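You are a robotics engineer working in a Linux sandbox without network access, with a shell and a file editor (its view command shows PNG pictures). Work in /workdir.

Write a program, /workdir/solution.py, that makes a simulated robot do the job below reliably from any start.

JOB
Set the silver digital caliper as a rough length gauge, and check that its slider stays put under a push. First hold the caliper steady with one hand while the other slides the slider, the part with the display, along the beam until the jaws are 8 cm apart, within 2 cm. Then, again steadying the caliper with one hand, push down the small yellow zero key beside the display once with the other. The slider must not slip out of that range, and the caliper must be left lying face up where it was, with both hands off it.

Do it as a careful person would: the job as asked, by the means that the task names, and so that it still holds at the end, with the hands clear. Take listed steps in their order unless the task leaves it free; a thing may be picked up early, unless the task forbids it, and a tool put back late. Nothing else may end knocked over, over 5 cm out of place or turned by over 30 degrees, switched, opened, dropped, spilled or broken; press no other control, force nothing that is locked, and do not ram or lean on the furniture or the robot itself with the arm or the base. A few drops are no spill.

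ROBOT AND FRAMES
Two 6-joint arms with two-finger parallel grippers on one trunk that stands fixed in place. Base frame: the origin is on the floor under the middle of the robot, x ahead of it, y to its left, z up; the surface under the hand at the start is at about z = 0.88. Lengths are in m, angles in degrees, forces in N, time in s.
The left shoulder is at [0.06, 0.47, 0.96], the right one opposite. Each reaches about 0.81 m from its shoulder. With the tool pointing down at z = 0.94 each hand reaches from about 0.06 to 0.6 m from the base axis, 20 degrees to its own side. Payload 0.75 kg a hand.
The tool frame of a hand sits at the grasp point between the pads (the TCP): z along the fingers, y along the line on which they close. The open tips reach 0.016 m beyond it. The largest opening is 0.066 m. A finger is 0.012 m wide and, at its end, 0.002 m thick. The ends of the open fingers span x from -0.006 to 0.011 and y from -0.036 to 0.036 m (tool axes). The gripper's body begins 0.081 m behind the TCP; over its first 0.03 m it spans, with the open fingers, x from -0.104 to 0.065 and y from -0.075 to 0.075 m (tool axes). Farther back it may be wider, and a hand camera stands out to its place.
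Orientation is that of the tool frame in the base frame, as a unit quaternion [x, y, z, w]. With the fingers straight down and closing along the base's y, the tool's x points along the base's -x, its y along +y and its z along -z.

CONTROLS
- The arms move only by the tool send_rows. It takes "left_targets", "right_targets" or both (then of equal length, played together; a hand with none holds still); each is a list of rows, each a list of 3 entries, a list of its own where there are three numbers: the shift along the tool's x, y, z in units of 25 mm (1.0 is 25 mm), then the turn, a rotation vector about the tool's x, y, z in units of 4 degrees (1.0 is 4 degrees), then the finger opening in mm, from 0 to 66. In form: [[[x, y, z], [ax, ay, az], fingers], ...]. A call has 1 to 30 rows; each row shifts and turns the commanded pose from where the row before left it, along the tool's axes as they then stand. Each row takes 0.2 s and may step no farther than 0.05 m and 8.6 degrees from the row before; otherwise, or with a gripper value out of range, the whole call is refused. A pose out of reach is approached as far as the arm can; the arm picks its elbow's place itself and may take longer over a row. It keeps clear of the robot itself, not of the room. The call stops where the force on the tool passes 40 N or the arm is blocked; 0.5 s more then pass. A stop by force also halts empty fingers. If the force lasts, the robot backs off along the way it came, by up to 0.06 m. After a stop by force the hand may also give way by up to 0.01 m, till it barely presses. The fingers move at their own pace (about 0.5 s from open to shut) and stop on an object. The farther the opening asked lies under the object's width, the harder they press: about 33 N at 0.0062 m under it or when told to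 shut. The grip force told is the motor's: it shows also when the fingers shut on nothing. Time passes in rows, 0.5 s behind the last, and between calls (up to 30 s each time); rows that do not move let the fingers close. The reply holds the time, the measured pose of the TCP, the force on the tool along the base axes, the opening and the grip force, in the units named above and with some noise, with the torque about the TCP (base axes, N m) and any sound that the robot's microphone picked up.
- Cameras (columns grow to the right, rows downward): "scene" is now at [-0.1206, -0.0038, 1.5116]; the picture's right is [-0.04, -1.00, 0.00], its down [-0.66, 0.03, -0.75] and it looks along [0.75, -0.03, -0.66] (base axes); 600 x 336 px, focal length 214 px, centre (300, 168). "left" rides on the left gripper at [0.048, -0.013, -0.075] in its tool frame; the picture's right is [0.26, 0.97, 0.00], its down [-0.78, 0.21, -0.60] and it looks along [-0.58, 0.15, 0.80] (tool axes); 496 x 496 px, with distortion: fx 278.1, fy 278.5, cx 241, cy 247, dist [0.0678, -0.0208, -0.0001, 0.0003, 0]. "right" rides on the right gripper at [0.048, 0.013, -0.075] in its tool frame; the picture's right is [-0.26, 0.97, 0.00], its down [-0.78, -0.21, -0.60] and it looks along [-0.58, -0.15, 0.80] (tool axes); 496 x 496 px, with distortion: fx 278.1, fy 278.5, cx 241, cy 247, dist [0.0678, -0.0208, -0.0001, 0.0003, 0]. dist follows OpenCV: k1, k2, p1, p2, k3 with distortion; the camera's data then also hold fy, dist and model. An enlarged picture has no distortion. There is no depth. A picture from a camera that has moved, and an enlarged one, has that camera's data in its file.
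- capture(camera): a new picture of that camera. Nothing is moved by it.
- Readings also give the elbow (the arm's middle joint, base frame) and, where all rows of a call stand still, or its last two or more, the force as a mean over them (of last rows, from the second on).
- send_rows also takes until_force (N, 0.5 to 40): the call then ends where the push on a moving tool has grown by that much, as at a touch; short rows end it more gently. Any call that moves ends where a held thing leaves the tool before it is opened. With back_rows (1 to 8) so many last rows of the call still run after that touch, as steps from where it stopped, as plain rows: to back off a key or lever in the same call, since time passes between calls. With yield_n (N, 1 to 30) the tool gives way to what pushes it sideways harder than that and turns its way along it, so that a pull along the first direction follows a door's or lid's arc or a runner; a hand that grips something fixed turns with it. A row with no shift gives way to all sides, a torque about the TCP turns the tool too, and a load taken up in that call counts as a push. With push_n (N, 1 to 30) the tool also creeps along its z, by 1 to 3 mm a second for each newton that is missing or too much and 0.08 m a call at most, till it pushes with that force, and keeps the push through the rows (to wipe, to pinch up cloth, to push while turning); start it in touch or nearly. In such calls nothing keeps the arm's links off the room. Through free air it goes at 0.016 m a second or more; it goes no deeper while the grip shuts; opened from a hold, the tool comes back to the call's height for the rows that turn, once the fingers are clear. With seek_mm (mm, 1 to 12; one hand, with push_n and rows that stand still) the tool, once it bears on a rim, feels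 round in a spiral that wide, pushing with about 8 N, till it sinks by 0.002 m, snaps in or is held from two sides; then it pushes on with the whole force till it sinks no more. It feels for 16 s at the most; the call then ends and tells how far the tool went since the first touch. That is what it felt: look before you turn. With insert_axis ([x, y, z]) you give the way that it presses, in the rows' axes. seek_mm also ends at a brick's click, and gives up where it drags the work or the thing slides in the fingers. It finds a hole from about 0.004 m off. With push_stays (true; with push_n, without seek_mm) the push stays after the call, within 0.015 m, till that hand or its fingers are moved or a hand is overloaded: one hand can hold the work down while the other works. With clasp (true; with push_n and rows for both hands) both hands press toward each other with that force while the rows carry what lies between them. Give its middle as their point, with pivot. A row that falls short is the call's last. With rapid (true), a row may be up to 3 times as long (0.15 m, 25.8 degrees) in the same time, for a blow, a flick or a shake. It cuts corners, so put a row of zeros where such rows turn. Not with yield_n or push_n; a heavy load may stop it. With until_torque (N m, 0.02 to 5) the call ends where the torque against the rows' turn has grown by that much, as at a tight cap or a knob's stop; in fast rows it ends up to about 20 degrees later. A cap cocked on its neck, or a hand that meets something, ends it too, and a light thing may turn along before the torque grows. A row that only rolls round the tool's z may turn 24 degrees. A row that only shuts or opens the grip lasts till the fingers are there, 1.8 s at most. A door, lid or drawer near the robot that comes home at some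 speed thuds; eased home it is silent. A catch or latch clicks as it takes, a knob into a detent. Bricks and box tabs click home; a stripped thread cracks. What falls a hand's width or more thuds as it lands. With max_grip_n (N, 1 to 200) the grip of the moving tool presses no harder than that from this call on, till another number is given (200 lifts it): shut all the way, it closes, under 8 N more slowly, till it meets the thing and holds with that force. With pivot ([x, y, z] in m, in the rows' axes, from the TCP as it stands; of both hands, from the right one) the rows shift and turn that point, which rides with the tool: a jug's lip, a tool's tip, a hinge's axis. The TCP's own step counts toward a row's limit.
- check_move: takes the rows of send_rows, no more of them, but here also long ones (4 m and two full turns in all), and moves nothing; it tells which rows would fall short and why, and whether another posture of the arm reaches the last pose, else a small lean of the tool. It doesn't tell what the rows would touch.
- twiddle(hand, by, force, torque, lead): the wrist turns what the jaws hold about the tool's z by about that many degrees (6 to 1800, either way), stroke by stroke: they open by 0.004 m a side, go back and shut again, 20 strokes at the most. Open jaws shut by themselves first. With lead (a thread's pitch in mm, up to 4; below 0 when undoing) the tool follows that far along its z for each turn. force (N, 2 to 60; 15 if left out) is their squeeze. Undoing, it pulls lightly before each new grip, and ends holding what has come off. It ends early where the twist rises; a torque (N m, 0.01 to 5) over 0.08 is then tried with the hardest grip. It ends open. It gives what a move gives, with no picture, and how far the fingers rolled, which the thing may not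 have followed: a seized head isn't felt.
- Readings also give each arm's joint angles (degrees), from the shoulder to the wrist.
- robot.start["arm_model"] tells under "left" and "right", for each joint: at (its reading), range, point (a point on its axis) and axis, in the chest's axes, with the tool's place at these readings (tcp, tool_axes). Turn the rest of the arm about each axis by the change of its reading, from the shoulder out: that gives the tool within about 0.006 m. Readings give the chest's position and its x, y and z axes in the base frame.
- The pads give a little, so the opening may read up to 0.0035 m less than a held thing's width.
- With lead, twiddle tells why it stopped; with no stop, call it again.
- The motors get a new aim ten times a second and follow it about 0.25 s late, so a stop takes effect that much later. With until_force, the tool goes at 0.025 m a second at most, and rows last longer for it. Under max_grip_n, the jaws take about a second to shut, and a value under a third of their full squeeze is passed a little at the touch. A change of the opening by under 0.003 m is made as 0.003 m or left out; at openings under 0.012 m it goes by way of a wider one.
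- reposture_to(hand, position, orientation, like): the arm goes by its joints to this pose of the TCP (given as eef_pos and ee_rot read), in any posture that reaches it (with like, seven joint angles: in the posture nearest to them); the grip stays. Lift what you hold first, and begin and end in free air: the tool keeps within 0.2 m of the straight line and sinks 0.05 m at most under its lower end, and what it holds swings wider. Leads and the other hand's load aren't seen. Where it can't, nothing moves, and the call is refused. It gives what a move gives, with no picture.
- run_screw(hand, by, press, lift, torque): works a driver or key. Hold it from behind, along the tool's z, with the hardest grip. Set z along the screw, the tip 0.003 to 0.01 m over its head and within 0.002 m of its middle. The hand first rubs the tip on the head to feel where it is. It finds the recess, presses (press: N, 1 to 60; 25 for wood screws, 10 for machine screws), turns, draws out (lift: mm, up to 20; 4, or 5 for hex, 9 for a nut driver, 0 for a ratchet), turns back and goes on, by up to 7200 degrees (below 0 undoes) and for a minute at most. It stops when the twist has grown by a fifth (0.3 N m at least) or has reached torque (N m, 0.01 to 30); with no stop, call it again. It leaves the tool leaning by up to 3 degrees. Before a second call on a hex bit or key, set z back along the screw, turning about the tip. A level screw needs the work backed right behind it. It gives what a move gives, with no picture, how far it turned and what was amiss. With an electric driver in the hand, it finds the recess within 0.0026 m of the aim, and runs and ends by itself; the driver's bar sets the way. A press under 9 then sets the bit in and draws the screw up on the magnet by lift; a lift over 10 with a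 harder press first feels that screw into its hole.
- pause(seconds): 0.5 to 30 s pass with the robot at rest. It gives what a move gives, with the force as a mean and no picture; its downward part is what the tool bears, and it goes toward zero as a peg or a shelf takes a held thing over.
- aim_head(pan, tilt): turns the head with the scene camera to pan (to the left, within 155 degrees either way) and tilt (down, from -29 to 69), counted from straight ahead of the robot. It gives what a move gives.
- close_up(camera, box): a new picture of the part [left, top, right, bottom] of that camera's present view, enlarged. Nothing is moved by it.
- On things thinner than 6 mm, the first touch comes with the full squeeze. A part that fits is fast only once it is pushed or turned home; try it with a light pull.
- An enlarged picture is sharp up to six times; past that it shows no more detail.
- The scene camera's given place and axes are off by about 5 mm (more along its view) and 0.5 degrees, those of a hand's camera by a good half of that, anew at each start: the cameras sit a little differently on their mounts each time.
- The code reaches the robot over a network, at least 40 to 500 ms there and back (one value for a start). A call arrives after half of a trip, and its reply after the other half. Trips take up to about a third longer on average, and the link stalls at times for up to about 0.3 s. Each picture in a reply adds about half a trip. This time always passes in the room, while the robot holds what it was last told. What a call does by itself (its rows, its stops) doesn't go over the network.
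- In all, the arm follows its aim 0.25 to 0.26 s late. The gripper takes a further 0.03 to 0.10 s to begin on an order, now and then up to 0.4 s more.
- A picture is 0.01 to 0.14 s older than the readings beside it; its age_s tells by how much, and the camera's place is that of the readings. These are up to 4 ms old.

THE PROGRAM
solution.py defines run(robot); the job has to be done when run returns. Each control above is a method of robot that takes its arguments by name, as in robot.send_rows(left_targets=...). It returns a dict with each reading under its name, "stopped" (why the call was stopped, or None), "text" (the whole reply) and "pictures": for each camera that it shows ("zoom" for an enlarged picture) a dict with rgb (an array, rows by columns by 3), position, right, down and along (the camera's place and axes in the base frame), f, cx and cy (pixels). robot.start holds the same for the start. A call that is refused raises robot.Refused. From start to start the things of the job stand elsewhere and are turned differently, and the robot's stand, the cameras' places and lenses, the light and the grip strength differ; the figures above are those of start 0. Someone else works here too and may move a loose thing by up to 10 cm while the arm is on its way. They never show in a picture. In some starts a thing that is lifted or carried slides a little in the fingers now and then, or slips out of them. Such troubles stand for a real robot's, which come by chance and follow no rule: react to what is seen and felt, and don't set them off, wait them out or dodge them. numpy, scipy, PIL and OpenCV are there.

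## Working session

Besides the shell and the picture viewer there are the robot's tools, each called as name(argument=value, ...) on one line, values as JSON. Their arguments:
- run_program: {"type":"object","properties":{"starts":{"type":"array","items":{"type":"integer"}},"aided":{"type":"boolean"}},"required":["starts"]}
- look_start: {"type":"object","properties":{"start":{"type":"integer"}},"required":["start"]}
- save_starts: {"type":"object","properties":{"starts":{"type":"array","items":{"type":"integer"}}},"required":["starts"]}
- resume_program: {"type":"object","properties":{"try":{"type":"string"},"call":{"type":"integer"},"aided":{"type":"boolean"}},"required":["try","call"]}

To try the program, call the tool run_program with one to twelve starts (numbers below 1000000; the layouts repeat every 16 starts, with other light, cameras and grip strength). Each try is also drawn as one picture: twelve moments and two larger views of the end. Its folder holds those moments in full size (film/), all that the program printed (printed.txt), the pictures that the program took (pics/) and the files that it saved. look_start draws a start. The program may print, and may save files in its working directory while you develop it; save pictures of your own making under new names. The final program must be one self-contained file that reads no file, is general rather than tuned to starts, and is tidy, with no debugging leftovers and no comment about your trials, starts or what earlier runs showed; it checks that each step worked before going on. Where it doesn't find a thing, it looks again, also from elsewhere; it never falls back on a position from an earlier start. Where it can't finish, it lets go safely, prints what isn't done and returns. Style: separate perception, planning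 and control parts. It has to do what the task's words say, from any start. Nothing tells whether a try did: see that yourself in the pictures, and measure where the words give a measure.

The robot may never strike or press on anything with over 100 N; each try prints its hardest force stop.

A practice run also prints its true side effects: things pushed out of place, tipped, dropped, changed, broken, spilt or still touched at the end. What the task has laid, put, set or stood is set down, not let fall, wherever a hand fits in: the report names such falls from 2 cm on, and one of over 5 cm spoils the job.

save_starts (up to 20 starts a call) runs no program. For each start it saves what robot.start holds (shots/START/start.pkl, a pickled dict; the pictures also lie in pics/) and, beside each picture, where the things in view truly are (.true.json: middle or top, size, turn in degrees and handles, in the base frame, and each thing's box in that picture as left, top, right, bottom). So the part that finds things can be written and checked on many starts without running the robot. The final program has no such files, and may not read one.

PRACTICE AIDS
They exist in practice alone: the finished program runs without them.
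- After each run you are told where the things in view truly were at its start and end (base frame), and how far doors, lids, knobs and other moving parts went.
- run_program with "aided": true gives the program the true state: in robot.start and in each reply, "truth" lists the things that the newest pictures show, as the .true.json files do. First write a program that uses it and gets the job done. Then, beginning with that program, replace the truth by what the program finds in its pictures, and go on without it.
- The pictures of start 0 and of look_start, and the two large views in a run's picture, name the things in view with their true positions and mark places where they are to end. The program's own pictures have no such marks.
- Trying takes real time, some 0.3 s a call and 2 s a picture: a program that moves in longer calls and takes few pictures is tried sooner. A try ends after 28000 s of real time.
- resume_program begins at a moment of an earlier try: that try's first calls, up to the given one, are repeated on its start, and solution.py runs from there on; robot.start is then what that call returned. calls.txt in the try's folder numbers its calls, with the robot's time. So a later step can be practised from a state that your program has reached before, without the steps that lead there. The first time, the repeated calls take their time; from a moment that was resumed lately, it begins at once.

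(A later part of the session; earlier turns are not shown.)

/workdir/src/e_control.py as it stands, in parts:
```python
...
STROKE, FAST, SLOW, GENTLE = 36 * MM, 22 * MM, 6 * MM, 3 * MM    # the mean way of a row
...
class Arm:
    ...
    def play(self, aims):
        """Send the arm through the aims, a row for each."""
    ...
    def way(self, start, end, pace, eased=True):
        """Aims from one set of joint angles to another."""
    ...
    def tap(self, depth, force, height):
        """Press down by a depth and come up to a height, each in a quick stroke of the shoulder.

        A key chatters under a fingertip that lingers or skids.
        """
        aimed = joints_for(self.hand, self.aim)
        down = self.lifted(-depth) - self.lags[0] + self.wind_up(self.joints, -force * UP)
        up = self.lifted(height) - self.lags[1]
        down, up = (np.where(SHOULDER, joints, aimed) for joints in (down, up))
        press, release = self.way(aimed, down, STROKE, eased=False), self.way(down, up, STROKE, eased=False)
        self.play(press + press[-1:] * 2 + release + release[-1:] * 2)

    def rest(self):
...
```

```bash
cd /workdir && cat src/f_job.py
```

```text
# ============================================================================= job

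WORK_AREA = (0.15, -0.4, 0.66, 0.4)
HEAD_VIEWS = ((0, 50), (25, 45), (-25, 45), (0, 62))      # pan and tilt
LEAST_SIGHT = 90                                          # pixels of edge
GRIP_OPENING = 36 * MM
BENCH_TOUCH, SLIDER_PUSH = 3.0, 2.0                       # N
PUSH_STEP = 14 * MM
TRIM_LIMITS = np.array([[-5, -4, -5], [6, 4, -2]]) * MM   # they keep the tips down on the beam
KEY_TRIES = ((8.0, 0.0), (10.0, -1.5 * MM), (12.0, 1.5 * MM))    # force, and shift across the beam
KEY_HOVER, KEY_TRAVEL = 5.5 * MM, 1 * MM
ATTEMPTS = 5


def likely_gaps(gap, step):
    """The given gap, then others from the nearest to the farthest."""
    return [gap, *sorted(np.arange(0.0, GAP + 2 * GAP_TOLERANCE, step), key=lambda other: abs(other - gap))]


class Job:
    def __init__(self, robot):
        self.body = Body(robot)
        self.arms = {hand: Arm(self.body, hand) for hand in HANDS}
        self.overview = self.caliper = self.holding = self.working = None
        self.failures = []
        self.cameras_measured = self.key_pressed = False

    @property
    def holder(self):
        return self.arms[self.holding.hand] if self.holding else None

    @property
    def worker(self):
        return self.arms[self.working.hand]

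    @property
    def is_held(self):
        return abs(self.holder.width - BEAM_WIDTH) < 4.5 * MM

    @property
    def gap_is_set(self):
        return bool(self.caliper) and abs(self.caliper.gap - GAP) < GAP_TOLERANCE

    # ---- looking

    def measure_camera(self, arm):
        """Find how a hand's camera sits, by the open fingers in its picture."""
        for roll in (0, 40, -40):
            arm.move(rest_pose(arm.hand) @ make_pose(turn("z", roll)), FAST)
            view = View(self.body.picture(arm.hand), arm.mount, channel=np.max)
            fit = fit_fingers(view, np.eye(4), arm.width)
            if fit:
                arm.mount = np.linalg.inv(fit.pose) @ view.pose
                return
        raise JobError(f"the {arm.hand} camera does not show its fingers")

    def head_view(self, guess):
        """An enlarged picture of the place where the caliper is thought to be."""
        corners = guess.at([[u, v, 0.0] for u in (-0.04, BEAM_LENGTH + 0.03) for v in (-0.07, 0.04)])
        reply = self.body.call("close_up", camera="scene", box=self.overview.box_around(corners))
        return View(reply["pictures"]["zoom"], balls=np.concatenate([arm.balls for arm in self.arms.values()]))

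    def find_caliper(self):
        for pan, tilt in HEAD_VIEWS:
            self.body.call("aim_head", pan=pan, tilt=tilt)
            self.overview = View(self.body.picture("scene"))
            for gap in likely_gaps(self.caliper.gap if self.caliper else 0.0, 20 * MM):
                for guess in scan_bench(self.overview, WORK_AREA, gap):
                    fit = fit_from_head(self.head_view(guess), guess)
                    if fit.share() > 0.7 and fit.shows("head", "slider"):
                        self.caliper = fit.caliper
                        return
        raise JobError("no caliper is to be seen")

    def check_place(self, leeway):
        """Where the head sees the caliper now; unless the arms hide it, it must have kept its place."""
        view = self.head_view(self.caliper)
        in_sight = pixels_in_sight(view, self.caliper)
        if in_sight < 2 * LEAST_SIGHT:
            return self.caliper
        fit = fit_from_head(view, self.caliper)
        ends = [[0.0, 0.0, 0.0], along_beam(BEAM_LENGTH)]
        shifts = np.linalg.norm(fit.caliper.at(ends) - self.caliper.at(ends), axis=1)
        if fit.total < 0.5 * in_sight or shifts.max() > leeway:
            raise CaliperMoved("the caliper has been moved")
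        return fit.caliper if fit.shows("head", "slider") else self.caliper

    def hand_view(self, arm):
        other = self.worker if arm is self.holder else self.holder
        view = View(self.body.picture(arm.hand), arm.tool @ arm.mount, other.balls)
        view.cover_fingers(arm.tool, arm.width)
        return view

    def take_in(self, arm, fit):
        self.caliper = self.caliper.with_gap(fit.gap)
        arm.correct(self.caliper.pose @ np.linalg.inv(fit.pose) @ arm.tool)

    def glance(self, arm, doubt, one_of=("beam", "slider"), gap_doubt=0.5 * MM):
        """Measure where a hand is against the caliper, if its camera shows enough, with one of some parts."""
        view = self.hand_view(arm)
        in_sight = pixels_in_sight(view, self.caliper)
        if in_sight < LEAST_SIGHT:
            return False
        fit = fit_from_hand(view, self.caliper, arm.tool, doubt, gap_doubt)
        seen = fit.share() > 0.55 and fit.total > 0.45 * in_sight and any(map(fit.shows, one_of))
        if seen:
            self.take_in(arm, fit)
        return seen

    def hand_look(self, arm, doubt, **needs):
        if not (self.glance(arm, doubt, **needs) or self.glance(arm, doubt, **needs)):
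            raise JobError(f"the {arm.hand} camera does not show the caliper where it was")

    def measure_gap(self, doubt=NEAR):
        """Look at both jaws from above with the working hand."""
        arm = self.worker
        for survey_range in SURVEY_RANGES:
            arm.move(survey_pose(self.caliper, self.working.attitude, survey_range), FAST)
            arm.set_fingers(OPEN)
            view = self.hand_view(arm)
            for gap in likely_gaps(self.caliper.gap, 10 * MM):
                fit = fit_from_hand(view, self.caliper.with_gap(gap), arm.tool, doubt, 4 * MM)
                if fit.shows("head", "slider"):
                    self.take_in(arm, fit)
                    return
        raise JobError(f"the {arm.hand} camera does not show the caliper's jaws")

    def check_hold(self):
        if not self.is_held:
            raise JobError("the beam is not between the holding fingers")

    def check_gap(self):
        if not self.gap_is_set:
            raise JobError(f"the jaws are {self.caliper.gap / MM:.0f} mm apart")

    # ---- the steps

    def take_hold(self):
        """Pinch the beam's tail, with the fingertips on the bench."""
        arm, attitude = self.holder, self.holding.attitude
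        for height, pace, doubt in zip(GRIP_HOVERS, (FAST, SLOW, SLOW), (ROUGH, NEAR, NEAR)):
            arm.move(tool_over(self.caliper, attitude, GRIP_SPOT, height), pace)
            self.check_place(12 * MM)
            self.hand_look(arm, doubt, one_of=("tail", "slider"))
            arm.opening = GRIP_OPENING
        arm.move(tool_over(self.caliper, attitude, GRIP_SPOT), GENTLE, -BENCH_TOUCH * UP)
        self.hand_look(arm, NEAR, one_of=("tail", "slider"))
        if np.linalg.norm(self.caliper.spot_of(arm.tip) - GRIP_SPOT) > 7 * MM:
            raise JobError("the holding fingers did not come down beside the beam")
        arm.set_fingers(0.0)
        self.check_hold()
        self.caliper = self.check_place(25 * MM)

    def hover_over(self, spot):
        """Bring the working hand's shut fingers down to just over a spot."""
        arm, attitude = self.worker, self.working.attitude
        arm.move(tool_over(self.caliper, attitude, spot, WORK_HOVERS[0]))
        arm.set_fingers(OPEN)
        self.hand_look(arm, NEAR)
        arm.set_fingers(0.0)
        arm.move(tool_over(self.caliper, attitude, spot, WORK_HOVERS[1]))
        self.glance(arm, CLOSE)

    def push_slider(self):
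        """Run the fingertips along the beam against the slider's foot, as long as it follows."""
        arm, attitude, forward = self.worker, self.working.attitude, self.caliper.pose[:3, 0]
        start = PUSH_SPOT + along_beam(max(self.caliper.gap - RUN_UP, -LEAST_RUN_UP))
        self.hover_over(start)
        arm.move(tool_over(self.caliper, attitude, start, 1 * MM))
        self.glance(arm, CLOSE)
        trim, ahead = np.clip(0.0, *TRIM_LIMITS), 0.0
        steps = int(np.ceil((GAP - self.caliper.gap) / PUSH_STEP)) + 1
        for gap in np.linspace(self.caliper.gap + 2 * MM, GAP, steps):
            self.check_hold()
            wanted = PUSH_SPOT + along_beam(gap)
            arm.move(tool_over(self.caliper.with_gap(gap), attitude, wanted + trim), force=SLIDER_PUSH * forward)
            self.caliper = self.caliper.with_gap(max(self.caliper.gap, self.caliper.spot_of(arm.tip)[0] - ahead))
            self.glance(arm, CLOSE, gap_doubt=5 * MM)
            tip = self.caliper.spot_of(arm.tip)
            ahead = tip[0] - self.caliper.gap
            climbed, stuck = ahead > 6 * MM or tip[2] > 5 * MM, gap - tip[0] > 12 * MM
            if climbed or stuck:
                break
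            trim = np.clip(trim + 0.5 * (wanted - tip), *TRIM_LIMITS)
        arm.move(make_pose(position=-6 * MM * forward + 10 * MM * UP) @ arm.tool)
        arm.rise(30 * MM)

    def set_gap(self):
        self.measure_gap(ROUGH)
        for _ in range(3):
            if self.caliper.gap < GAP - GAP_TOLERANCE / 2:
                self.push_slider()
                self.measure_gap()
        self.check_gap()

    def press_key(self):
        """Press the zero key; try again only if it has not clicked."""
        arm = self.worker
        for force, shift in KEY_TRIES:
            spot = KEY_SPOT + [0.0, shift, 0.0]
            self.hover_over(spot + along_beam(self.caliper.gap))
            self.check_hold()
            key, clicks = spot + along_beam(self.caliper.gap), self.body.clicks
            try:
                arm.move(tool_over(self.caliper, self.working.attitude, key, KEY_HOVER))
                arm.tap(self.caliper.spot_of(arm.tip)[2] - key[2] + KEY_TRAVEL, force, WORK_HOVERS[0])
            finally:
                self.key_pressed = self.body.clicks > clicks
            if self.key_pressed:
                return
        raise JobError("the zero key does not click")

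    def let_go(self):
        """Take both hands off the caliper and to rest, the holding one last."""
        for arm in sorted(self.arms.values(), key=lambda arm: arm is self.holder):
            for _ in range(3):
                try:
                    if arm is self.holder and not arm.opening:
                        arm.set_fingers(GRIP_OPENING)
                    arm.rest()
                    break
                except JobError as error:
                    print(f"While letting go, {error}.")

    def attempt(self):
        """Do what is left of the job, from the arms at rest to the arms at rest."""
        if not self.cameras_measured:
            for arm in self.arms.values():
                self.measure_camera(arm)
            self.cameras_measured = True
        self.find_caliper()
        if not self.key_pressed:
            self.holding, self.working = plan_stances(self.caliper, self.failures)
            try:
                self.take_hold()
                self.set_gap()
                self.press_key()
                self.measure_gap()
                self.check_gap()
            except JobError as error:
                if not isinstance(error, CaliperMoved):
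                    self.failures.append(self.working if self.is_held else self.holding)
                raise
            self.let_go()
            self.find_caliper()
        self.check_gap()

    def do(self):
        for _ in range(ATTEMPTS):
            try:
                self.attempt()
                print(f"Done: the zero key is pressed and the jaws stay {self.caliper.gap / MM:.0f} mm apart.")
                return
            except JobError as error:
                print(f"Letting go, because {error}.")
                self.let_go()
        print("Not done:", "the check of the gap after the press." if self.key_pressed else
              "pressing the zero key." if self.gap_is_set else "setting the gap and pressing the zero key.")


def run(robot):
    Job(robot).do()
```

```bash
cd /workdir && cp -r src src_bak4 && python - <<'E'
p='src/e_control.py'
s=open(p).read()
old='''        press, release = self.way(aimed, down, STROKE, eased=False), self.way(down, up, STROKE, eased=False)
        self.play(press + press[-1:] * 2 + release + release[-1:] * 2)
'''
new='''        for start, end in ((aimed, down), (down, up)):
            stroke = self.way(start, end, STROKE, eased=False)
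            self.play(stroke + stroke[-1:] * 2)
'''
assert old in s
open(p,'w').write(s.replace(old,new))
E
./build.sh; cat src/a_head.py src/b_shapes.py; cat dev/footer.py; cat dev/sum.py
```

```text
1193 solution.py
"""Set a digital caliper to 8 cm and press its zero key, steadying it with the other hand.

One hand pinches the tail of the beam.  The other, fingers shut, pushes the slider
open by its front face and then presses the yellow key.  The head camera finds the
caliper; the hand cameras measure it against the fingertips before every touch.

Poses are 4x4 matrices; lengths are in m and angles in degrees unless marked.
The caliper's frame: u from the fixed jaw's face toward the tail, v across the beam
away from the long jaws, z up from the top of the beam.
"""
from copy import copy
from dataclasses import dataclass, replace
from itertools import product

import cv2
import numpy as np
from scipy.ndimage import map_coordinates
from scipy.spatial.transform import Rotation

MM = 1e-3
UP = np.array([0.0, 0.0, 1.0])
HANDS = ("left", "right")

GAP, GAP_TOLERANCE = 80 * MM, 20 * MM
BENCH_Z = 0.88


class JobError(Exception):
    """A step did not work."""


class CaliperMoved(JobError):
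    """The caliper no longer lies where the plan has it."""


# ======================================================================== geometry

def make_pose(rotation=np.eye(3), position=(0.0, 0.0, 0.0)):
    pose = np.eye(4)
    pose[:3, :3], pose[:3, 3] = rotation, position
    return pose


def transform(pose, points):
    return np.asarray(points) @ pose[:3, :3].T + pose[:3, 3]


def turn(axes, degrees):
    return Rotation.from_euler(axes, degrees, degrees=True).as_matrix()


def rotation_vector(rotation):
    return Rotation.from_matrix(rotation).as_rotvec()


def from_rotation_vector(vector):
    return Rotation.from_rotvec(vector).as_matrix()


def heading(pose):
    return np.degrees(np.arctan2(pose[1, 0], pose[0, 0]))


def distance(start, end):
    """Length and angle between two poses."""
    swing = rotation_vector(start[:3, :3].T @ end[:3, :3])
    return np.linalg.norm(end[:3, 3] - start[:3, 3]), np.degrees(np.linalg.norm(swing))


# ========================================================================== shapes

BEAM_LENGTH, BEAM_WIDTH, BEAM_THICKNESS = 232 * MM, 16 * MM, 3 * MM
BEAM_HEIGHT = 6.5 * MM                       # top of the beam over the slider's underside
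SLIDER_BOX = np.array([[1.3, -13.5, -6.5], [65.0, 14.0, 8.4]]) * MM
WHEEL_BOX = np.array([[64.0, -20.0, -6.0], [76.0, -8.0, 2.8]]) * MM
ZERO_KEY = np.array([36.0, -10.8, 9.6]) * MM  # middle of the key's top, jaws shut

# Lines of contrast in mm, each with its brighter side to the left as seen from above:
# (part, weight, height, corners).  A "face" shows only when the jaws are apart.
CALIPER_LINES = (
    ("beam", 0.4, 0.0, ((0, -8), (232, -8))),
    ("beam", 0.4, 0.0, ((232, 8), (6, 8))),
    ("tail", 2.0, 0.0, ((232, -8), (232, 8))),
    ("head", 1.0, 0.0, ((-4, 8), (-12, 8), (-12, -16), (-4, -48), (0, -48))),
    ("head face", 1.0, 0.0, ((0, -48), (0, -8))),
    ("slider face", 1.0, 0.0, ((0, -15), (0, -48))),
    ("slider", 1.0, 0.0, ((0, -48), (4, -48), (14, -16))),
    ("slider", 0.4, 7.8, ((42, -13.2), (62, -13.2))),
    ("slider", 0.4, 7.8, ((63, 13.7), (5, 13.7))),
    ("slider", 1.0, 8.55, ((6.6, -7.4), (6.6, 9.5), (46.5, 9.5), (46.5, -7.4), (41, -7.4))),
    ("slider", 1.0, 8.55, ((31, -7.4), (21, -7.4))),
    ("slider", 0.5, 9.0, ((12, -12.5), (12, -9))),
    ("slider", 0.5, 9.0, ((20, -9), (20, -12.5))),
    ("slider", 0.5, 9.0, ((32, -12.5), (32, -9))),
    ("slider", 0.5, 9.0, ((40, -9), (40, -12.5))),
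)

# A finger in the tool frame, in mm: x, distance outward from its inner face, z.
FINGER_RIM = np.array([[12.6, 7.2, 0.0], [9.1, 0.3, 16.0], [-0.8, 0.0, 15.3], [-6.0, 1.3, 0.0]]) * MM
FINGER_HULLS = (
    np.array([[9.1, 0, 16], [-0.8, 0, 16], [9.1, 2, 16], [-0.8, 2, 16],
              [26, 0, -40], [-15, 0, -40], [26, 28, -40], [-15, 28, -40]]) * MM,
    np.array([[27.5, 0, -36], [-15, 0, -40], [27.5, 28, -36], [-15, 28, -40],
              [34, 0, -58], [-21, 0, -66], [34, 30, -58], [-21, 30, -66]]) * MM,
)
TIP_CORNERS = np.array([[x, y, z] for x, z in ((-0.8, 15.3), (9.1, 16.0)) for y in (-1.2, 1.2)]) * MM
OPEN = 66 * MM

# The hand as balls (x, y, z, radius): fingers, rail, camera, side bracket, wrist.
HAND_BALLS = np.array(
    [[5, 0, 0, 12], [5, 0, -35, 30]] + [[0, y, -85, 25] for y in (-56, -28, 0, 28, 56)]
    + [[52, 0, -82, 22], [-83, 0, -115, 34], [-45, 0, -120, 22],
       [0, 0, -130, 35], [0, 0, -170, 38], [0, 0, -200, 40]]) * MM
FINGER_BALLS = 2


@dataclass(frozen=True)
class Edges:
    """Short pieces of a thing's lines of contrast, in the thing's own frame."""
    points: np.ndarray
    steps: np.ndarray        # each piece from its beginning to its end
    weights: np.ndarray
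    parts: np.ndarray

    @classmethod
    def along(cls, lines, spacing):
        pieces = []
        for part, weight, corners in lines:
            for a, b in zip(corners[:-1], corners[1:]):
                count = max(1, round(np.linalg.norm(b - a) / spacing))
                pieces += [(a + (b - a) * (k + 0.5) / count, (b - a) / count, weight, part)
                           for k in range(count)]
        return cls(*map(np.array, zip(*pieces)))

    def select(self, keep):
        return Edges(self.points[keep], self.steps[keep], self.weights[keep], self.parts[keep])

    def on(self, part):
        return np.char.startswith(self.parts, part)


def caliper_edges(spacing):
    return Edges.along([(part, weight, np.array([(u, v, z) for u, v in corners]) * MM)
                        for part, weight, z, corners in CALIPER_LINES], spacing)


def on_finger(points, side, opening):
    """Points of a finger's description in the tool frame; side is the sign of its y."""
    return (points + [0.0, opening / 2, 0.0]) * [1, side, 1]


def finger_edges(opening):
    return Edges.along([("finger", 1.0, on_finger(FINGER_RIM, side, opening)[::-side])
                        for side in (-1, 1)], 1 * MM)


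def lowest_tip(rotation):
    """The lowest place of the shut fingertips, from the TCP along the base's axes."""
    corners = TIP_CORNERS @ rotation.T
    weights = np.exp((corners[:, 2].min() - corners[:, 2]) / (0.3 * MM))
    return weights @ corners / weights.sum()


@dataclass(frozen=True)
class Caliper:
    pose: np.ndarray
    gap: float

    @classmethod
    def lying(cls, x, y, yaw, gap):
        """A caliper that rests on the bench with the rear of its slider and its tail."""
        rear = SLIDER_BOX[1, 0] + gap
        slope = (BEAM_HEIGHT - BEAM_THICKNESS) / (BEAM_LENGTH - rear)
        return cls(make_pose(turn("ZY", [yaw, np.degrees(slope)]),
                             [x, y, BENCH_Z + BEAM_HEIGHT + slope * rear]), gap)

    def at(self, point):
        return transform(self.pose, point)

    def spot_of(self, point):
        return transform(np.linalg.inv(self.pose), point)

    def with_gap(self, gap):
        return Caliper.lying(*self.pose[:2, 3], heading(self.pose), gap)

    @property
    def middle(self):
        return self.at([BEAM_LENGTH / 2, 0.0, 0.0])




# ---------------------------------------------------------------- development only
import pickle as _pk
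np.set_printoptions(suppress=True, precision=1, linewidth=220)
_log = open("dev.log", "w")
_J = {}
_n = [0]
_calls = []
def _say(*a): print(*a, file=_log, flush=True)
def _truth(r):
    for t in r.get("truth", []) or []:
        _J[t["name"]] = t
    return " ".join(f"{t['name'].split()[1]}={t['now']*1e3:.1f}" for t in r.get("truth", []) or [] if t["name"].startswith("caliper") and "now" in t)
def _overlay(view, fit, name, edges=None):
    sc = 1.0
    im = np.ascontiguousarray(view.rgb[..., ::-1].astype("u1"))
    cs, _ = cv2.findContours(view.covered, cv2.RETR_LIST, cv2.CHAIN_APPROX_SIMPLE)
    cv2.drawContours(im, cs, -1, (255, 128, 0), 1)
    m = CaliperModel(FINE_EDGES, fit.pose, np.zeros(3), 0, 0, fit.gap)
    e, px, n, w = m.layout(view, np.zeros(7)); sh = view.shows(px); err = find_steps(view, px, n, 2, .14)
    for p, s, r in zip(px, sh, err):
        if s: cv2.circle(im, tuple(int(v) for v in np.round(p * 16)), 12, (0, 255, 0) if abs(r) < 1.2 else (0, 0, 255), -1, cv2.LINE_AA, 4)
    k = view.project(transform(fit.pose, ZERO_KEY + [fit.gap, 0, 0]))
    cv2.drawMarker(im, tuple(int(v) for v in np.clip(np.round(k), -999, 999)), (0, 255, 255), cv2.MARKER_CROSS, 8)
    cv2.putText(im, name, (4, 14), 0, .45, (0, 255, 255))
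    cv2.imwrite(f"ov_{name}.jpg", im)
def _fmt(f): return " ".join(f"{p[0]}{f.found[p]:.0f}/{f.expected[p]:.0f}" for p in sorted(f.found))
def _wrap_fit(fn, tag):
    def g(view, caliper, *a, **k):
        fit = fn(view, caliper, *a, **k); _n[0] += 1
        _overlay(view, fit, f"{_n[0]:02d}{tag}")
        extra = ""
        if tag == "hand":
            tool = a[0]; tip = tool[:3, 3] + lowest_tip(tool[:3, :3])
            extra = f"tip {transform(np.linalg.inv(fit.pose), tip) * 1e3} was {transform(np.linalg.inv(caliper.pose), tip) * 1e3}"
        else:
            extra = f"at {transform(fit.pose, [.11, -.012, 0]) * 1e3} yaw {heading(fit.pose):.1f}"
        _say(f"  LOOK{_n[0]:02d} {tag} {_fmt(fit)} st {fit.state} gap {fit.gap * 1e3:.1f} {extra} {_J.get('last', '')}")
        _pk.dump((dict(pose=view.pose, balls=view.balls), caliper.pose, caliper.gap, [vars(x) if isinstance(x, Doubt) else x for x in a], k, fit.pose, fit.gap, _J.get("call"), _J.get("w")), open(f"fit_{_n[0]:02d}.pkl", "wb"))
        return fit
    return g
fit_from_hand = _wrap_fit(fit_from_hand, "hand"); fit_from_head = _wrap_fit(fit_from_head, "head")
_move = Arm.move
def _mv(self, goal, pace=SLOW, force=None):
    try: return _move(self, goal, pace, force)
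    finally:
        job = _J["job"]; c = job.caliper
        R = np.eye(3) if c is None else c.pose[:3, :3].T
        tip = self.tip * 1e3 if c is None else transform(np.linalg.inv(c.pose), self.tip) * 1e3
        r = self.body.readings
        _say(f"{r['time']:.0f}s c{_J.get('call')} {self.hand[0]} tip {tip} err {R @ (self.tool[:3, 3] - goal[:3, 3]) * 1e3} {distance(self.tool, goal)[1]:.1f} F {R @ r[self.hand + '_contact_force']} w {self.width * 1e3:.1f}", "" if force is None else f"push {np.linalg.norm(force):.1f}", r["stopped"] or "")
Arm.move = _mv
def _wrap_step(name):
    fn = getattr(Job, name)
    def g(self, *a, **k):
        _say("==", name); return fn(self, *a, **k)
    setattr(Job, name, g)
for _name in ("take_hold", "measure_gap", "push_slider", "press_key", "let_go", "find_caliper"):
    if hasattr(Job, _name): _wrap_step(_name)
_plan = plan_stances
def plan_stances(c, f=()):
    h, w = _plan(c, f)
    eul = lambda R: np.round(Rotation.from_matrix(R @ turn("x", 180)).as_euler("ZYX", degrees=True))
    _say("PLAN", h.hand, eul(h.attitude), f"{h.cost:.1f}", eul(w.attitude), f"{w.cost:.1f}")
    return h, w
_init = Job.__init__
def _ini(self, robot): _J["job"] = self; _init(self, robot)
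Job.__init__ = _ini
class _Spy:
    def __init__(s, r): s._r = r; s.start = r.start; s.Refused = r.Refused; s.keys = set(r.start); _J["call"] = 0
    def __getattr__(s, name):
        def g(**k):
            out = getattr(s._r, name)(**k); _J["call"] += 1
            if "truth" in out:
                _J["last"] = _truth(out)
                for t in out["truth"] or []:
                    p = t.get("centre")
                    if t["name"] != "digital caliper": continue
                    o = _J.setdefault("pos", {}).setdefault(t["name"], (p, t.get("yaw")))
                    if np.linalg.norm(np.subtract(o[0], p)) > .003: _say("  MOVED", _J["call"], t["name"], o, p, t.get("yaw")); _J["pos"][t["name"]] = (p, t.get("yaw"))
            if "left_width" in out: _J["w"] = (out["left_width"], out["right_width"])
            for line in out["text"].splitlines():
                if any(w in line.lower() for w in ("sound", "heard", "click", "thud", "short", "reach")): _say("  TEXT", line[:200])
            _calls.append((name, k, {a: b for a, b in out.items() if a != "pictures"}))
            return out
        return g
_run = run
def run(robot):
    try: _run(_Spy(robot))
    except Exception as e:
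        import traceback; traceback.print_exc(file=_log); _log.flush(); print("CRASH", repr(e)[:200])
    finally: _pk.dump(_calls, open("calls.pkl", "wb"))
import sys,re,glob,pickle,numpy as np
for d in sorted(glob.glob(f'/workdir/runs/{sys.argv[1]}*')):
    try: L=open(d+'/dev.log').read().splitlines(); M=[l for l in L if 'MOVED' in l]; L=[l for l in L if 'MOVED' not in l]; [print(l) for l in M]
    except FileNotFoundError: continue
    print('##',d.split('/')[-1],' | '.join(l for l in L if l.startswith('PLAN')), ' '.join(l.split()[1][:4] for l in L if l.startswith('==')))
    st=None; push=[]; worst=(9,''); 
    for i,l in enumerate(L):
        if l.startswith('=='): st=l.split()[1]
        if 'MOVED' in l and 'caliper' in l: print('  ',l.strip()[:150])
        if 'LOOK' in l:
            m=re.findall(r'([bhst])(\d+)/(\d+)',l); sh=sum(int(a[1]) for a in m)/max(1,sum(int(a[2]) for a in m))
            if sh<worst[0]: worst=(sh,l.strip()[:110])
            if st=='push_slider' and 'push' in L[i-1]:
                t=[float(x) for x in re.search(r'tip \[([^\]]*)\]',l).group(1).split()]; g=float(re.search(r'gap (\S+)',l).group(1))
                push.append(f'{t[0]-g:.0f}/{t[1]:.0f}/{t[2]:.1f}')
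        if st=='push_slider' and 'push 2' in l and 'LOOK' not in L[i+1]: push.append('('+'/'.join(re.search(r'tip \[([^\]]*)\]',l).group(1).split()[1:])+')')
        if st=='press_key' and 'push' in l and 'LOOK' not in l and '==' not in l: print('   press',re.search(r'err \[[^\]]*\]',l).group(0))
    print('   push',' '.join(push)); print('   worst %.2f'%worst[0],worst[1])
    c=pickle.load(open(d+'/calls.pkl','rb'))
    F=max(np.linalg.norm(r[h+'_contact_force']) for n,k,r in c if 'left_width' in r for h in('left','right'))
    print('   maxF %.0f'%F,'heard',[r['heard'] for n,k,r in c if r.get('heard')],'stopped',[r['stopped'] for n,k,r in c if r.get('stopped')])
```

```bash
cd /workdir && cat src/c_perception.py src/d_planning.py
```

```text
# ====================================================================== perception

DIRECTIONS = 12          # edge directions told apart in a coarse search
UNSEEN = 0.25            # what a hidden piece of edge counts in a coarse search
SIGHT_MARGIN = 18 * MM   # edges this near an arm's outline are not trusted
FINE_EDGES, COARSE_EDGES = caliper_edges(1.5 * MM), caliper_edges(5 * MM)


class View:
    """A picture with its camera, and what is known to stand in the way."""

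    def __init__(self, picture, pose=None, balls=(), channel=np.min):
        self.rgb = np.asarray(picture["rgb"], np.float32)
        self.pose = camera_pose(picture) if pose is None else pose
        self.focal = np.array([picture["f"], picture.get("fy", picture["f"])])
        self.centre = np.array([picture["cx"], picture["cy"]]) - 0.5
        self.distortion = np.array(picture.get("dist", np.zeros(5)), float)
        self.size = np.array(self.rgb.shape[1::-1])
        self.balls = np.reshape(balls, (-1, 4)) + [0.0, 0.0, 0.0, SIGHT_MARGIN]
        self.covered = np.zeros(self.rgb.shape[:2], np.uint8)
        # In its darkest channel all but bare metal is dark: bench, display and keys.
        self.grey = channel(cv2.GaussianBlur(self.rgb, (0, 0), 0.8), axis=2)

    def project(self, points):
        local = (points - self.pose[:3, 3]) @ self.pose[:3, :3]
        x, y = (local[..., k] / np.maximum(local[..., 2], 1e-3) for k in (0, 1))
        k1, k2, p1, p2, k3 = self.distortion
        r2 = np.minimum(x * x + y * y, 2.5)
        radial = 1 + r2 * (k1 + r2 * (k2 + r2 * k3))
        return self.centre + self.focal * np.stack(
            [x * radial + 2 * p1 * x * y + p2 * (r2 + 2 * x * x),
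             y * radial + 2 * p2 * x * y + p1 * (r2 + 2 * y * y)], axis=-1)

    def cover_fingers(self, tool, opening):
        for side, hull in product((-1, 1), FINGER_HULLS):
            pixels = self.project(transform(tool, on_finger(hull, side, opening)))
            outline = cv2.convexHull(np.clip(pixels, -4000, 4000).astype(np.int32))
            cv2.fillConvexPoly(self.covered, outline, 1)
        self.covered = cv2.dilate(self.covered, np.ones((9, 9), np.uint8))

    def shows(self, pixels):
        inside = np.all((pixels > 3) & (pixels < self.size - 4), axis=-1)
        column, row = np.clip(pixels, 0, self.size - 1).astype(int).T
        return inside & (self.covered[row, column] == 0)

    def behind_balls(self, points):
        rays = self.pose[:3, 3] - points
        offsets = self.balls[None, :, :3] - points[:, None]
        share = np.einsum("nbk,nk->nb", offsets, rays) / np.sum(rays ** 2, axis=1)[:, None]
        miss = np.linalg.norm(offsets - np.clip(share, 0, 1)[..., None] * rays[:, None], axis=2)
        return np.any(miss < self.balls[:, 3], axis=1)

    def box_around(self, points):
        pixels = self.project(points)
        low = np.clip(pixels.min(axis=0), 0, self.size - 40)
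        high = np.clip(pixels.max(axis=0), low + 39, self.size)
        return [int(edge) for edge in (*low, *high)]


def camera_pose(picture):
    axes = np.array([picture["right"], picture["down"], picture["along"]], float).T
    return make_pose(Rotation.from_matrix(axes).as_matrix(), picture["position"])


def behind_box(points, eye, box):
    rays = eye - points
    rays = np.where(np.abs(rays) < 1e-9, 1e-9, rays)
    a, b = (box[0] - points) / rays, (box[1] - points) / rays
    return np.maximum(np.minimum(a, b).max(axis=1), 0) < np.maximum(a, b).min(axis=1)


class Model:
    """Edges with an expected pose, and how far the pose and the slider may be off.

    A state holds the departure from what is expected, in units of the doubts:
    a turn about the pivot (3), a shift (3) and the slider's travel (1).
    """

    def __init__(self, edges, pose, pivot, turn_doubt, shift_doubt, gap=0.0, gap_doubt=0.0):
        self.edges, self.expected, self.pivot, self.expected_gap = edges, pose, pivot, gap
        self.doubts = np.r_[np.radians(turn_doubt) * np.ones(3), shift_doubt * np.ones(3), gap_doubt]

    def pose(self, state):
        change = state * self.doubts
        rotation = from_rotation_vector(change[:3])
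        return make_pose(rotation, self.pivot - rotation @ self.pivot + change[3:6]) @ self.expected

    def gap(self, state):
        return self.expected_gap + state[6] * self.doubts[6]

    def local_points(self, edges, state):
        return edges.points + np.outer(edges.on("slider"), [self.gap(state), 0.0, 0.0])

    def pixels(self, view, edges, state):
        return view.project(transform(self.pose(state), self.local_points(edges, state)))

    def unhidden(self, view, state):
        return self.edges

    def layout(self, view, state):
        """The unhidden edges with their pixels, the way to their bright sides, and their weights."""
        edges = self.unhidden(view, state)
        pixels = self.pixels(view, edges, state)
        along = self.pixels(view, replace(edges, points=edges.points + edges.steps), state) - pixels
        length = np.linalg.norm(along, axis=1) + 1e-9
        normals = np.c_[along[:, 1], -along[:, 0]] / length[:, None]
        return edges, pixels, normals, edges.weights * length


class CaliperModel(Model):
    def unhidden(self, view, state):
        pose, gap = self.pose(state), self.gap(state)
        points = self.local_points(self.edges, state)
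        eye = transform(np.linalg.inv(pose), view.pose[:3, 3])
        hidden = view.behind_balls(transform(pose, points))
        margin = np.array([[-1, -1, 0], [1, 1, 0]]) * MM + [gap, 0.0, 0.0]
        for box in (SLIDER_BOX, WHEEL_BOX):
            hidden |= behind_box(points, eye, box + margin) & (points[:, 2] < 5 * MM)
        if gap < 5 * MM:
            hidden |= np.char.endswith(self.edges.parts, "face")
        return self.edges.select(~hidden)


@dataclass(frozen=True)
class Fit:
    state: np.ndarray
    pose: np.ndarray
    gap: float
    found: dict              # for each part, the pixels of edge that were found
    expected: dict           # and those that should have been in sight

    def share(self, *parts):
        parts = parts or self.expected
        return sum(self.found[p] for p in parts) / (sum(self.expected[p] for p in parts) + 1e-9)

    def shows(self, *parts):
        return all(self.found[part] > 20 and self.share(part) > 0.6 for part in parts)

    @property
    def total(self):
        return sum(self.found.values())

    @property
    def merit(self):
        return self.total - 0.4 * sum(self.expected.values()) - 1.5 * np.sum(self.state ** 2)

    @property
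    def caliper(self):
        return Caliper.lying(*self.pose[:2, 3], heading(self.pose), self.gap)


def find_steps(view, pixels, normals, reach, contrast):
    """For each piece, the offset along its normal to a step up in brightness, or NaN."""
    offsets = np.arange(-reach - 1.5, reach + 1.6, 0.5)
    spots = pixels[:, None] + offsets[:, None] * normals[:, None]
    profile = map_coordinates(view.grey, [spots[..., 1], spots[..., 0]], order=1, mode="nearest")
    rise = profile[:, 4:] - profile[:, :-4]
    level = (profile[:, 4:] + profile[:, :-4]) / 2 + 20
    left, peak, right = rise[:, :-2], rise[:, 1:-1], rise[:, 2:]
    strength = np.where((peak >= left) & (peak > right), peak / level[:, 1:-1], 0)
    offsets = offsets[3:-3]
    best = np.argmax(np.minimum(strength, 3 * contrast) * (1 - 0.5 * (offsets / reach) ** 2), axis=1)
    pick = np.arange(len(pixels)), best
    bend = np.minimum(left[pick] - 2 * peak[pick] + right[pick], -1e-6)
    exact = offsets[best] + 0.25 * (left[pick] - right[pick]) / bend
    return np.where(strength[pick] > contrast, exact, np.nan)


def improve(view, model, state, edges, directions, errors, weights):
    """One Gauss-Newton step that moves the edges by the errors along the directions."""
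    here = model.pixels(view, edges, state)
    slopes = np.array([np.sum((model.pixels(view, edges, state + 1e-3 * unit) - here) * directions, axis=1)
                       for unit in np.eye(7)]).T / 1e-3
    stiffness = slopes.T @ (weights[:, None] * slopes) + np.eye(7)
    return state + np.linalg.solve(stiffness, slopes.T @ (weights * errors) - state)


def refine(view, model, state, reaches=(8, 6, 4, 3, 2, 2), contrast=0.14):
    """Pull the model onto the picture's edges."""
    for reach in reaches:
        edges, pixels, normals, weights = model.layout(view, state)
        weights = weights * view.shows(pixels)
        errors = find_steps(view, pixels, normals, reach, contrast)
        hit, errors = np.isfinite(errors), np.nan_to_num(errors)
        trust = 0.15 * weights * hit / (1 + (3 * errors / reach) ** 2)
        state = improve(view, model, state, edges, normals, errors, trust)
    found = weights * (hit & (np.abs(errors) < 1.2))
    parts = {part.split()[0] for part in model.edges.parts}
    return Fit(state, model.pose(state), model.gap(state),
               {part: found[edges.on(part)].sum() for part in parts},
               {part: weights[edges.on(part)].sum() for part in parts})


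def direction_maps(grey, unseen, slack):
    """For each direction, how clearly a step up in brightness lies within slack pixels."""
    level = np.log(grey + 20)
    dx, dy = (cv2.Sobel(level, cv2.CV_32F, k, 1 - k) / 8 for k in (1, 0))
    strength = np.clip((np.hypot(dx, dy) - 0.04) / 0.12, 0, 1)
    angle = np.arctan2(dy, dx)
    spread = np.ones((2 * slack + 1,) * 2, np.uint8)
    maps = []
    for k in range(DIRECTIONS):
        agrees = np.clip((np.cos(angle - 2 * np.pi * k / DIRECTIONS) - 0.8) / 0.14, 0, 1)
        near = cv2.blur(cv2.dilate((strength * agrees).astype(np.float32), spread), (3, 3))
        maps.append(np.where(unseen, np.float32(UNSEEN), near))
    return np.array(maps)


def score_shifts(maps, pixels, normals, weights, size):
    """How well the edges fit the maps when shifted right and down by 0 .. size - 1 pixels."""
    bins = np.round(np.arctan2(normals[:, 1], normals[:, 0]) * DIRECTIONS / (2 * np.pi)).astype(int)
    corners = np.round(pixels).astype(int)
    inside = np.all((corners >= 0) & (corners + size <= maps.shape[:0:-1]), axis=1)
    score = np.zeros(size[::-1], np.float32)
    for k, (x, y), weight in zip(bins[inside] % DIRECTIONS, corners[inside], weights[inside]):
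        score += np.float32(weight) * maps[k, y:y + size[1], x:x + size[0]]
    return (score + UNSEEN * weights[~inside].sum()) / (weights.sum() + 1e-9)


def search(view, model, coarse_edges, reach, tries, contrast=0.14):
    """Find the model within reach pixels of where it is expected."""
    half = reach // 2
    shrunk = cv2.resize(view.grey, None, fx=0.5, fy=0.5, interpolation=cv2.INTER_AREA)
    covered = cv2.resize(view.covered, shrunk.shape[::-1], interpolation=cv2.INTER_NEAREST) > 0
    maps = np.pad(direction_maps(shrunk, covered, 1), [(0, 0)] + [(2 * half, 2 * half)] * 2,
                  constant_values=UNSEEN)
    coarse = copy(model)
    coarse.edges = coarse_edges
    guesses = []
    for state in np.random.default_rng(0).normal(size=(tries, 7)) * (np.arange(tries) > 0)[:, None]:
        edges, pixels, normals, weights = coarse.layout(view, state)
        near = np.all((pixels > -reach) & (pixels < view.size + reach), axis=1)
        if near.sum() < 6:
            continue
        score = score_shifts(maps, pixels[near] / 2 + half, normals[near], np.sqrt(weights[near]),
                             np.array([2 * half + 1] * 2))
        _, best, _, corner = cv2.minMaxLoc(score)
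        guesses.append((best, state, edges.select(near), pixels[near] + 2 * (np.array(corner) - half)))
    fits = [refine(view, model, np.zeros(7), contrast=contrast)]
    for _, state, edges, targets in sorted(guesses, key=lambda guess: -guess[0])[:6]:
        twice = edges.select(np.repeat(np.arange(len(targets)), 2))
        axes = np.tile(np.eye(2), (len(targets), 1))
        for _ in range(3):
            errors = (targets - model.pixels(view, edges, state)).ravel()
            state = improve(view, model, state, twice, axes, errors, np.full(len(errors), 0.1))
        fits.append(refine(view, model, state, contrast=contrast))
    return max(fits, key=lambda fit: fit.merit)


def fit_fingers(view, tool, opening):
    """The tool's pose as the hand's own camera sees its open fingers, or None."""
    edges = finger_edges(opening)
    model = Model(edges, tool, view.pose[:3, 3], 0.3, 3 * MM)
    fit = search(view, model, edges.select(slice(None, None, 2)), 30, 8, contrast=0.08)
    return fit if fit.share() > 0.7 else None


def scan_bench(view, area, gap):
    """The likeliest places of the caliper in an area (x0, y0, x1, y1) of the bench."""
    cell, border = 2 * MM, 70
    xs, ys = (np.arange(area[k] - border * cell, area[k + 2] + border * cell, cell) for k in (0, 1))
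    grid = np.stack([*np.meshgrid(xs, ys), np.full((len(ys), len(xs)), BENCH_Z + BEAM_HEIGHT)], axis=-1)
    pixels = view.project(grid).astype(np.float32)
    plan = cv2.remap(view.grey, pixels[..., 0], pixels[..., 1], cv2.INTER_LINEAR,
                     borderMode=cv2.BORDER_REPLICATE)
    maps = direction_maps(plan, np.zeros(plan.shape, bool), 1)
    size = np.array(plan.shape[::-1]) - 2 * border
    centre = np.r_[np.mean(np.reshape(area, (2, 2)), axis=0), BENCH_Z + BEAM_HEIGHT]
    best, best_yaw = np.zeros(size[::-1], np.float32), np.zeros(size[::-1])
    for yaw in np.arange(-180, 180, 2.0):
        caliper = centred_caliper(centre, yaw, gap)
        model = CaliperModel(COARSE_EDGES, caliper.pose, centre, 0, 0, gap)
        edges = model.unhidden(view, np.zeros(7))
        points = caliper.at(model.local_points(edges, np.zeros(7)))
        rays = view.pose[:3, 3] - points
        points += rays * (centre[2] - points[:, 2:]) / rays[:, 2:]
        normals = np.cross(UP, edges.steps @ caliper.pose[:3, :3].T)
        score = score_shifts(maps, (points - centre)[:, :2] / cell + border, normals, edges.weights, size)
        best_yaw[score > best] = yaw
        best = np.maximum(best, score)
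    places = []
    for _ in range(2):
        column, row = cv2.minMaxLoc(best)[3]
        places.append(centred_caliper([xs[column + border], ys[row + border]], best_yaw[row, column], gap))
        cv2.circle(best, (column, row), 10, 0, -1)
    return places


def centred_caliper(middle, yaw, gap):
    x, y = middle[:2] - turn("z", yaw)[:2, 0] * BEAM_LENGTH / 2
    return Caliper.lying(x, y, yaw, gap)


def fit_from_head(view, caliper):
    """The caliper in an enlarged picture of the head camera."""
    model = CaliperModel(FINE_EDGES, caliper.pose, caliper.middle, np.array([1, 1, 2.5]),
                         np.array([10, 10, 4]) * MM, caliper.gap, 4 * MM)
    return search(view, model, COARSE_EDGES, 30, 40)


def pixels_in_sight(view, caliper):
    """How much of the caliper's edges a picture should show."""
    model = CaliperModel(FINE_EDGES, caliper.pose, caliper.middle, 0, 0, caliper.gap)
    _, pixels, _, weights = model.layout(view, np.zeros(7))
    return weights @ view.shows(pixels)


@dataclass(frozen=True)
class Doubt:
    """How far a hand may be off against the caliper, and the search that this calls for."""
    turn: float
    shift: float
    reach: int
    tries: int


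ROUGH = Doubt(3.0, 7 * MM, 80, 250)       # at a hand's first look
NEAR = Doubt(1.5, 3 * MM, 30, 50)         # after a long move
CLOSE = Doubt(0.4, 0.6 * MM, 30, 20)      # after a short one


def fit_from_hand(view, caliper, tool, doubt, gap_doubt):
    """The caliper in a hand's picture."""
    model = CaliperModel(FINE_EDGES, caliper.pose, tool[:3, 3], doubt.turn, doubt.shift,
                         caliper.gap, gap_doubt)
    return search(view, model, COARSE_EDGES, doubt.reach, doubt.tries)



# ======================================================================== planning

SHOULDERS = {"left": np.array([0.06, 0.47, 0.96]), "right": np.array([0.06, -0.47, 0.96])}
UPPER_ARM, FOREARM, WRIST_TO_TCP = np.array([0.0595, 0.0, 0.3]), 0.3, 0.1998
# Waist, shoulder, elbow, forearm roll, wrist pitch, wrist roll.  The ranges leave out
# the stretched elbow and the straight wrist, where the arm cannot be steered finely.
JOINT_RANGES = np.array([[-170, 170], [-100, 66], [32, 170], [-130, 130], [12, 122], [-168, 168]])
JOINT_COMFORT = np.array([10, 15, 35, 30, 25, 20])

GRIP_SPOT = np.array([218.0, 0.0, -3.3]) * MM     # on the bench, to both sides of the beam's tail
PUSH_SPOT = np.array([0.0, -1.0, 0.0]) * MM       # at the foot of the slider's front, jaws shut
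KEY_SPOT = ZERO_KEY - [0.0, 1.2 * MM, 0.0]        # toward the rim, clear of the display
RUN_UP, LEAST_RUN_UP = 14 * MM, 8 * MM            # with shut jaws there is only the head to start on
SURVEY_SPOT = np.array([35.0, -15.0, 0.0]) * MM   # between the jaws
SURVEY_RANGES = np.array([100, 80]) * MM
GRIP_HOVERS = np.array([100, 40, 12]) * MM
WORK_HOVERS = np.array([40, 14]) * MM
CLEAR_HEIGHT = 100 * MM
LEAST_ROOM, AMPLE_ROOM = 8 * MM, 45 * MM


def joints_for(hand, tool):
    wrist = tool[:3, 3] - WRIST_TO_TCP * tool[:3, 2] - SHOULDERS[hand]
    upper, crank = np.linalg.norm(UPPER_ARM), np.arctan2(UPPER_ARM[0], UPPER_ARM[2])
    bend = np.arccos(np.clip((wrist @ wrist - upper ** 2 - FOREARM ** 2) / (2 * upper * FOREARM), -1, 1))
    waist = np.arctan2(wrist[1], wrist[0])
    shoulder = (np.arctan2(np.hypot(*wrist[:2]), wrist[2]) - crank
                - np.arctan2(FOREARM * np.sin(bend), upper + FOREARM * np.cos(bend)))
    rest = turn("ZY", np.degrees([waist, shoulder + bend + crank])).T @ tool[:3, :3]
    return np.degrees([waist, shoulder, bend + crank, np.arctan2(rest[1, 2], rest[0, 2]),
                       np.arccos(np.clip(rest[2, 2], -1, 1)), np.arctan2(rest[2, 1], -rest[2, 0])])


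def arm_at(hand, joints):
    """The elbow, the wrist and the tool's pose."""
    elbow = SHOULDERS[hand] + turn("ZY", joints[:2]) @ UPPER_ARM
    forearm = turn("ZY", [joints[0], joints[1] + joints[2]])
    wrist = elbow + FOREARM * forearm[:, 2]
    rotation = forearm @ turn("ZYZ", joints[3:])
    return elbow, wrist, make_pose(rotation, wrist + WRIST_TO_TCP * rotation[:, 2])


def tool_for(hand, joints):
    return arm_at(hand, joints)[2]


def arm_balls(hand, joints):
    elbow, wrist, tool = arm_at(hand, joints)
    return np.r_[np.c_[transform(tool, HAND_BALLS[:, :3]), HAND_BALLS[:, 3]],
                 np.c_[np.linspace(wrist, elbow, 7)[1:], np.full(6, 38 * MM)]]


def room_between(balls, others):
    apart = np.linalg.norm(balls[:, None, :3] - others[:, :3], axis=2)
    return np.min(apart - balls[:, 3:] - others[:, 3])


def rest_pose(hand):
    """Beside the work, out of the head camera's sight of it."""
    side = np.sign(SHOULDERS[hand][1])
    return make_pose(turn("ZX", [180, 180]), [0.27, 0.31 * side, 1.12])


def tool_over(caliper, attitude, spot, height=0.0):
    """The tool's pose that has the fingertips at a height over a spot of the caliper."""
    rotation = turn("z", heading(caliper.pose)) @ attitude
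    return make_pose(rotation, caliper.at(spot) + height * UP - lowest_tip(rotation))


def survey_pose(caliper, attitude, survey_range=SURVEY_RANGES[0]):
    """The tool's pose in which its camera sees both jaws past the open fingers."""
    rotation = turn("z", heading(caliper.pose)) @ attitude
    return make_pose(rotation, caliper.at(SURVEY_SPOT) - survey_range * rotation[:, 2])


def along_beam(length):
    return np.array([length, 0.0, 0.0])


@dataclass(frozen=True)
class Stance:
    """How one hand stands to the caliper for its share of the job."""
    hand: str
    attitude: np.ndarray     # the tool's rotation in a level frame along the beam
    cost: float
    balls: np.ndarray        # all that the arm takes up while it works
    way_in: np.ndarray       # and on its way from rest


def crowding(room):
    return np.inf if room < LEAST_ROOM else 3 * max(0.0, 1 - room / AMPLE_ROOM) ** 2


def try_stance(hand, attitude, tools, cost):
    """The stance in which a hand goes through the poses in their order, or None if it cannot."""
    joints = np.array([joints_for(hand, tool) for tool in tools])
    margins = np.minimum(joints - JOINT_RANGES[:, 0], JOINT_RANGES[:, 1] - joints).min(axis=0)
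    if margins.min() < 0 or np.ptp(joints, axis=0).max() > 90:
        return None
    balls = np.array([arm_balls(hand, posture) for posture in joints])
    body = balls[:, FINGER_BALLS:]
    cost += 3 * np.sum(np.maximum(0, 1 - margins / JOINT_COMFORT) ** 2)
    cost += crowding(np.min(body[..., 2] - body[..., 3]) - BENCH_Z)
    way_in = [arm_balls(hand, posture)
              for posture in np.linspace(joints_for(hand, rest_pose(hand)), joints[0], 8)]
    return Stance(hand, attitude, cost, np.concatenate(balls), np.concatenate(way_in))


def holding_stances(caliper):
    """The fingers close level across the beam; the hand may lean along it."""
    for hand, facing, lean in product(HANDS, (0, 180), range(-40, 41, 5)):
        attitude = turn("ZYX", [facing, lean, 180])
        tools = [tool_over(caliper, attitude, GRIP_SPOT, height) for height in (GRIP_HOVERS[0], 0.0)]
        yield try_stance(hand, attitude, tools, 0.5 * (lean / 30) ** 2)


def working_stances(caliper):
    """The tips' edge lies about across the beam, its end at the camera a little raised."""
    key = KEY_SPOT + along_beam(GAP)
    spots = [PUSH_SPOT - along_beam(LEAST_RUN_UP), PUSH_SPOT + along_beam(GAP), key + WORK_HOVERS[0] * UP, key]
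    for hand, skew, pitch, lean in product(HANDS, range(-75, 76, 15), (-12, -22), range(-40, 41, 10)):
        attitude = turn("ZYX", [90 + skew, pitch, 180 + lean])
        tools = [survey_pose(caliper, attitude)] + [tool_over(caliper, attitude, spot) for spot in spots]
        cost = (skew / 75) ** 2 + 0.3 * (pitch / 22) ** 2 + 0.4 * (lean / 40) ** 2
        cost += 6 * max(0.0, -attitude[0, 2]) ** 2                     # the hand overhangs the slider
        cost += 20 * (max(0.0, attitude[0, 0]) * attitude[2, 0]) ** 2  # the raised end leads and may climb
        cost += 0.6 * np.clip(skew / 30, 0, 1)                         # the fingers hide the slider
        yield try_stance(hand, attitude, tools, cost)


def wary_of(stance, failures):
    """The stance, made dearer by its likeness to those that have not worked."""
    angles = np.array([distance(make_pose(stance.attitude), make_pose(other.attitude))[1]
                       for other in failures if other.hand == stance.hand])
    return replace(stance, cost=stance.cost + 1.5 * np.sum(np.exp(-(angles / 15) ** 2)))


def plan_stances(caliper, failures=()):
    """The easiest pair of stances, holding and working, in which the arms keep apart."""
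    holding, working = ([wary_of(stance, failures) for stance in stances(caliper) if stance]
                        for stances in (holding_stances, working_stances))
    pairs = sorted(((hold, work) for hold, work in product(holding, working) if hold.hand != work.hand),
                   key=lambda pair: pair[0].cost + pair[1].cost)
    best, least = None, np.inf
    for hold, work in pairs:
        if hold.cost + work.cost >= least:
            break
        standing = hold.balls[len(hold.balls) // 2:]
        resting = work.way_in[:len(standing)]
        room = min(room_between(standing, np.r_[work.balls, work.way_in]), room_between(resting, hold.way_in))
        if hold.cost + work.cost + crowding(room) < least:
            best, least = (hold, work), hold.cost + work.cost + crowding(room)
    if best is None:
        raise JobError("the two hands cannot both get at the caliper")
    return best
```

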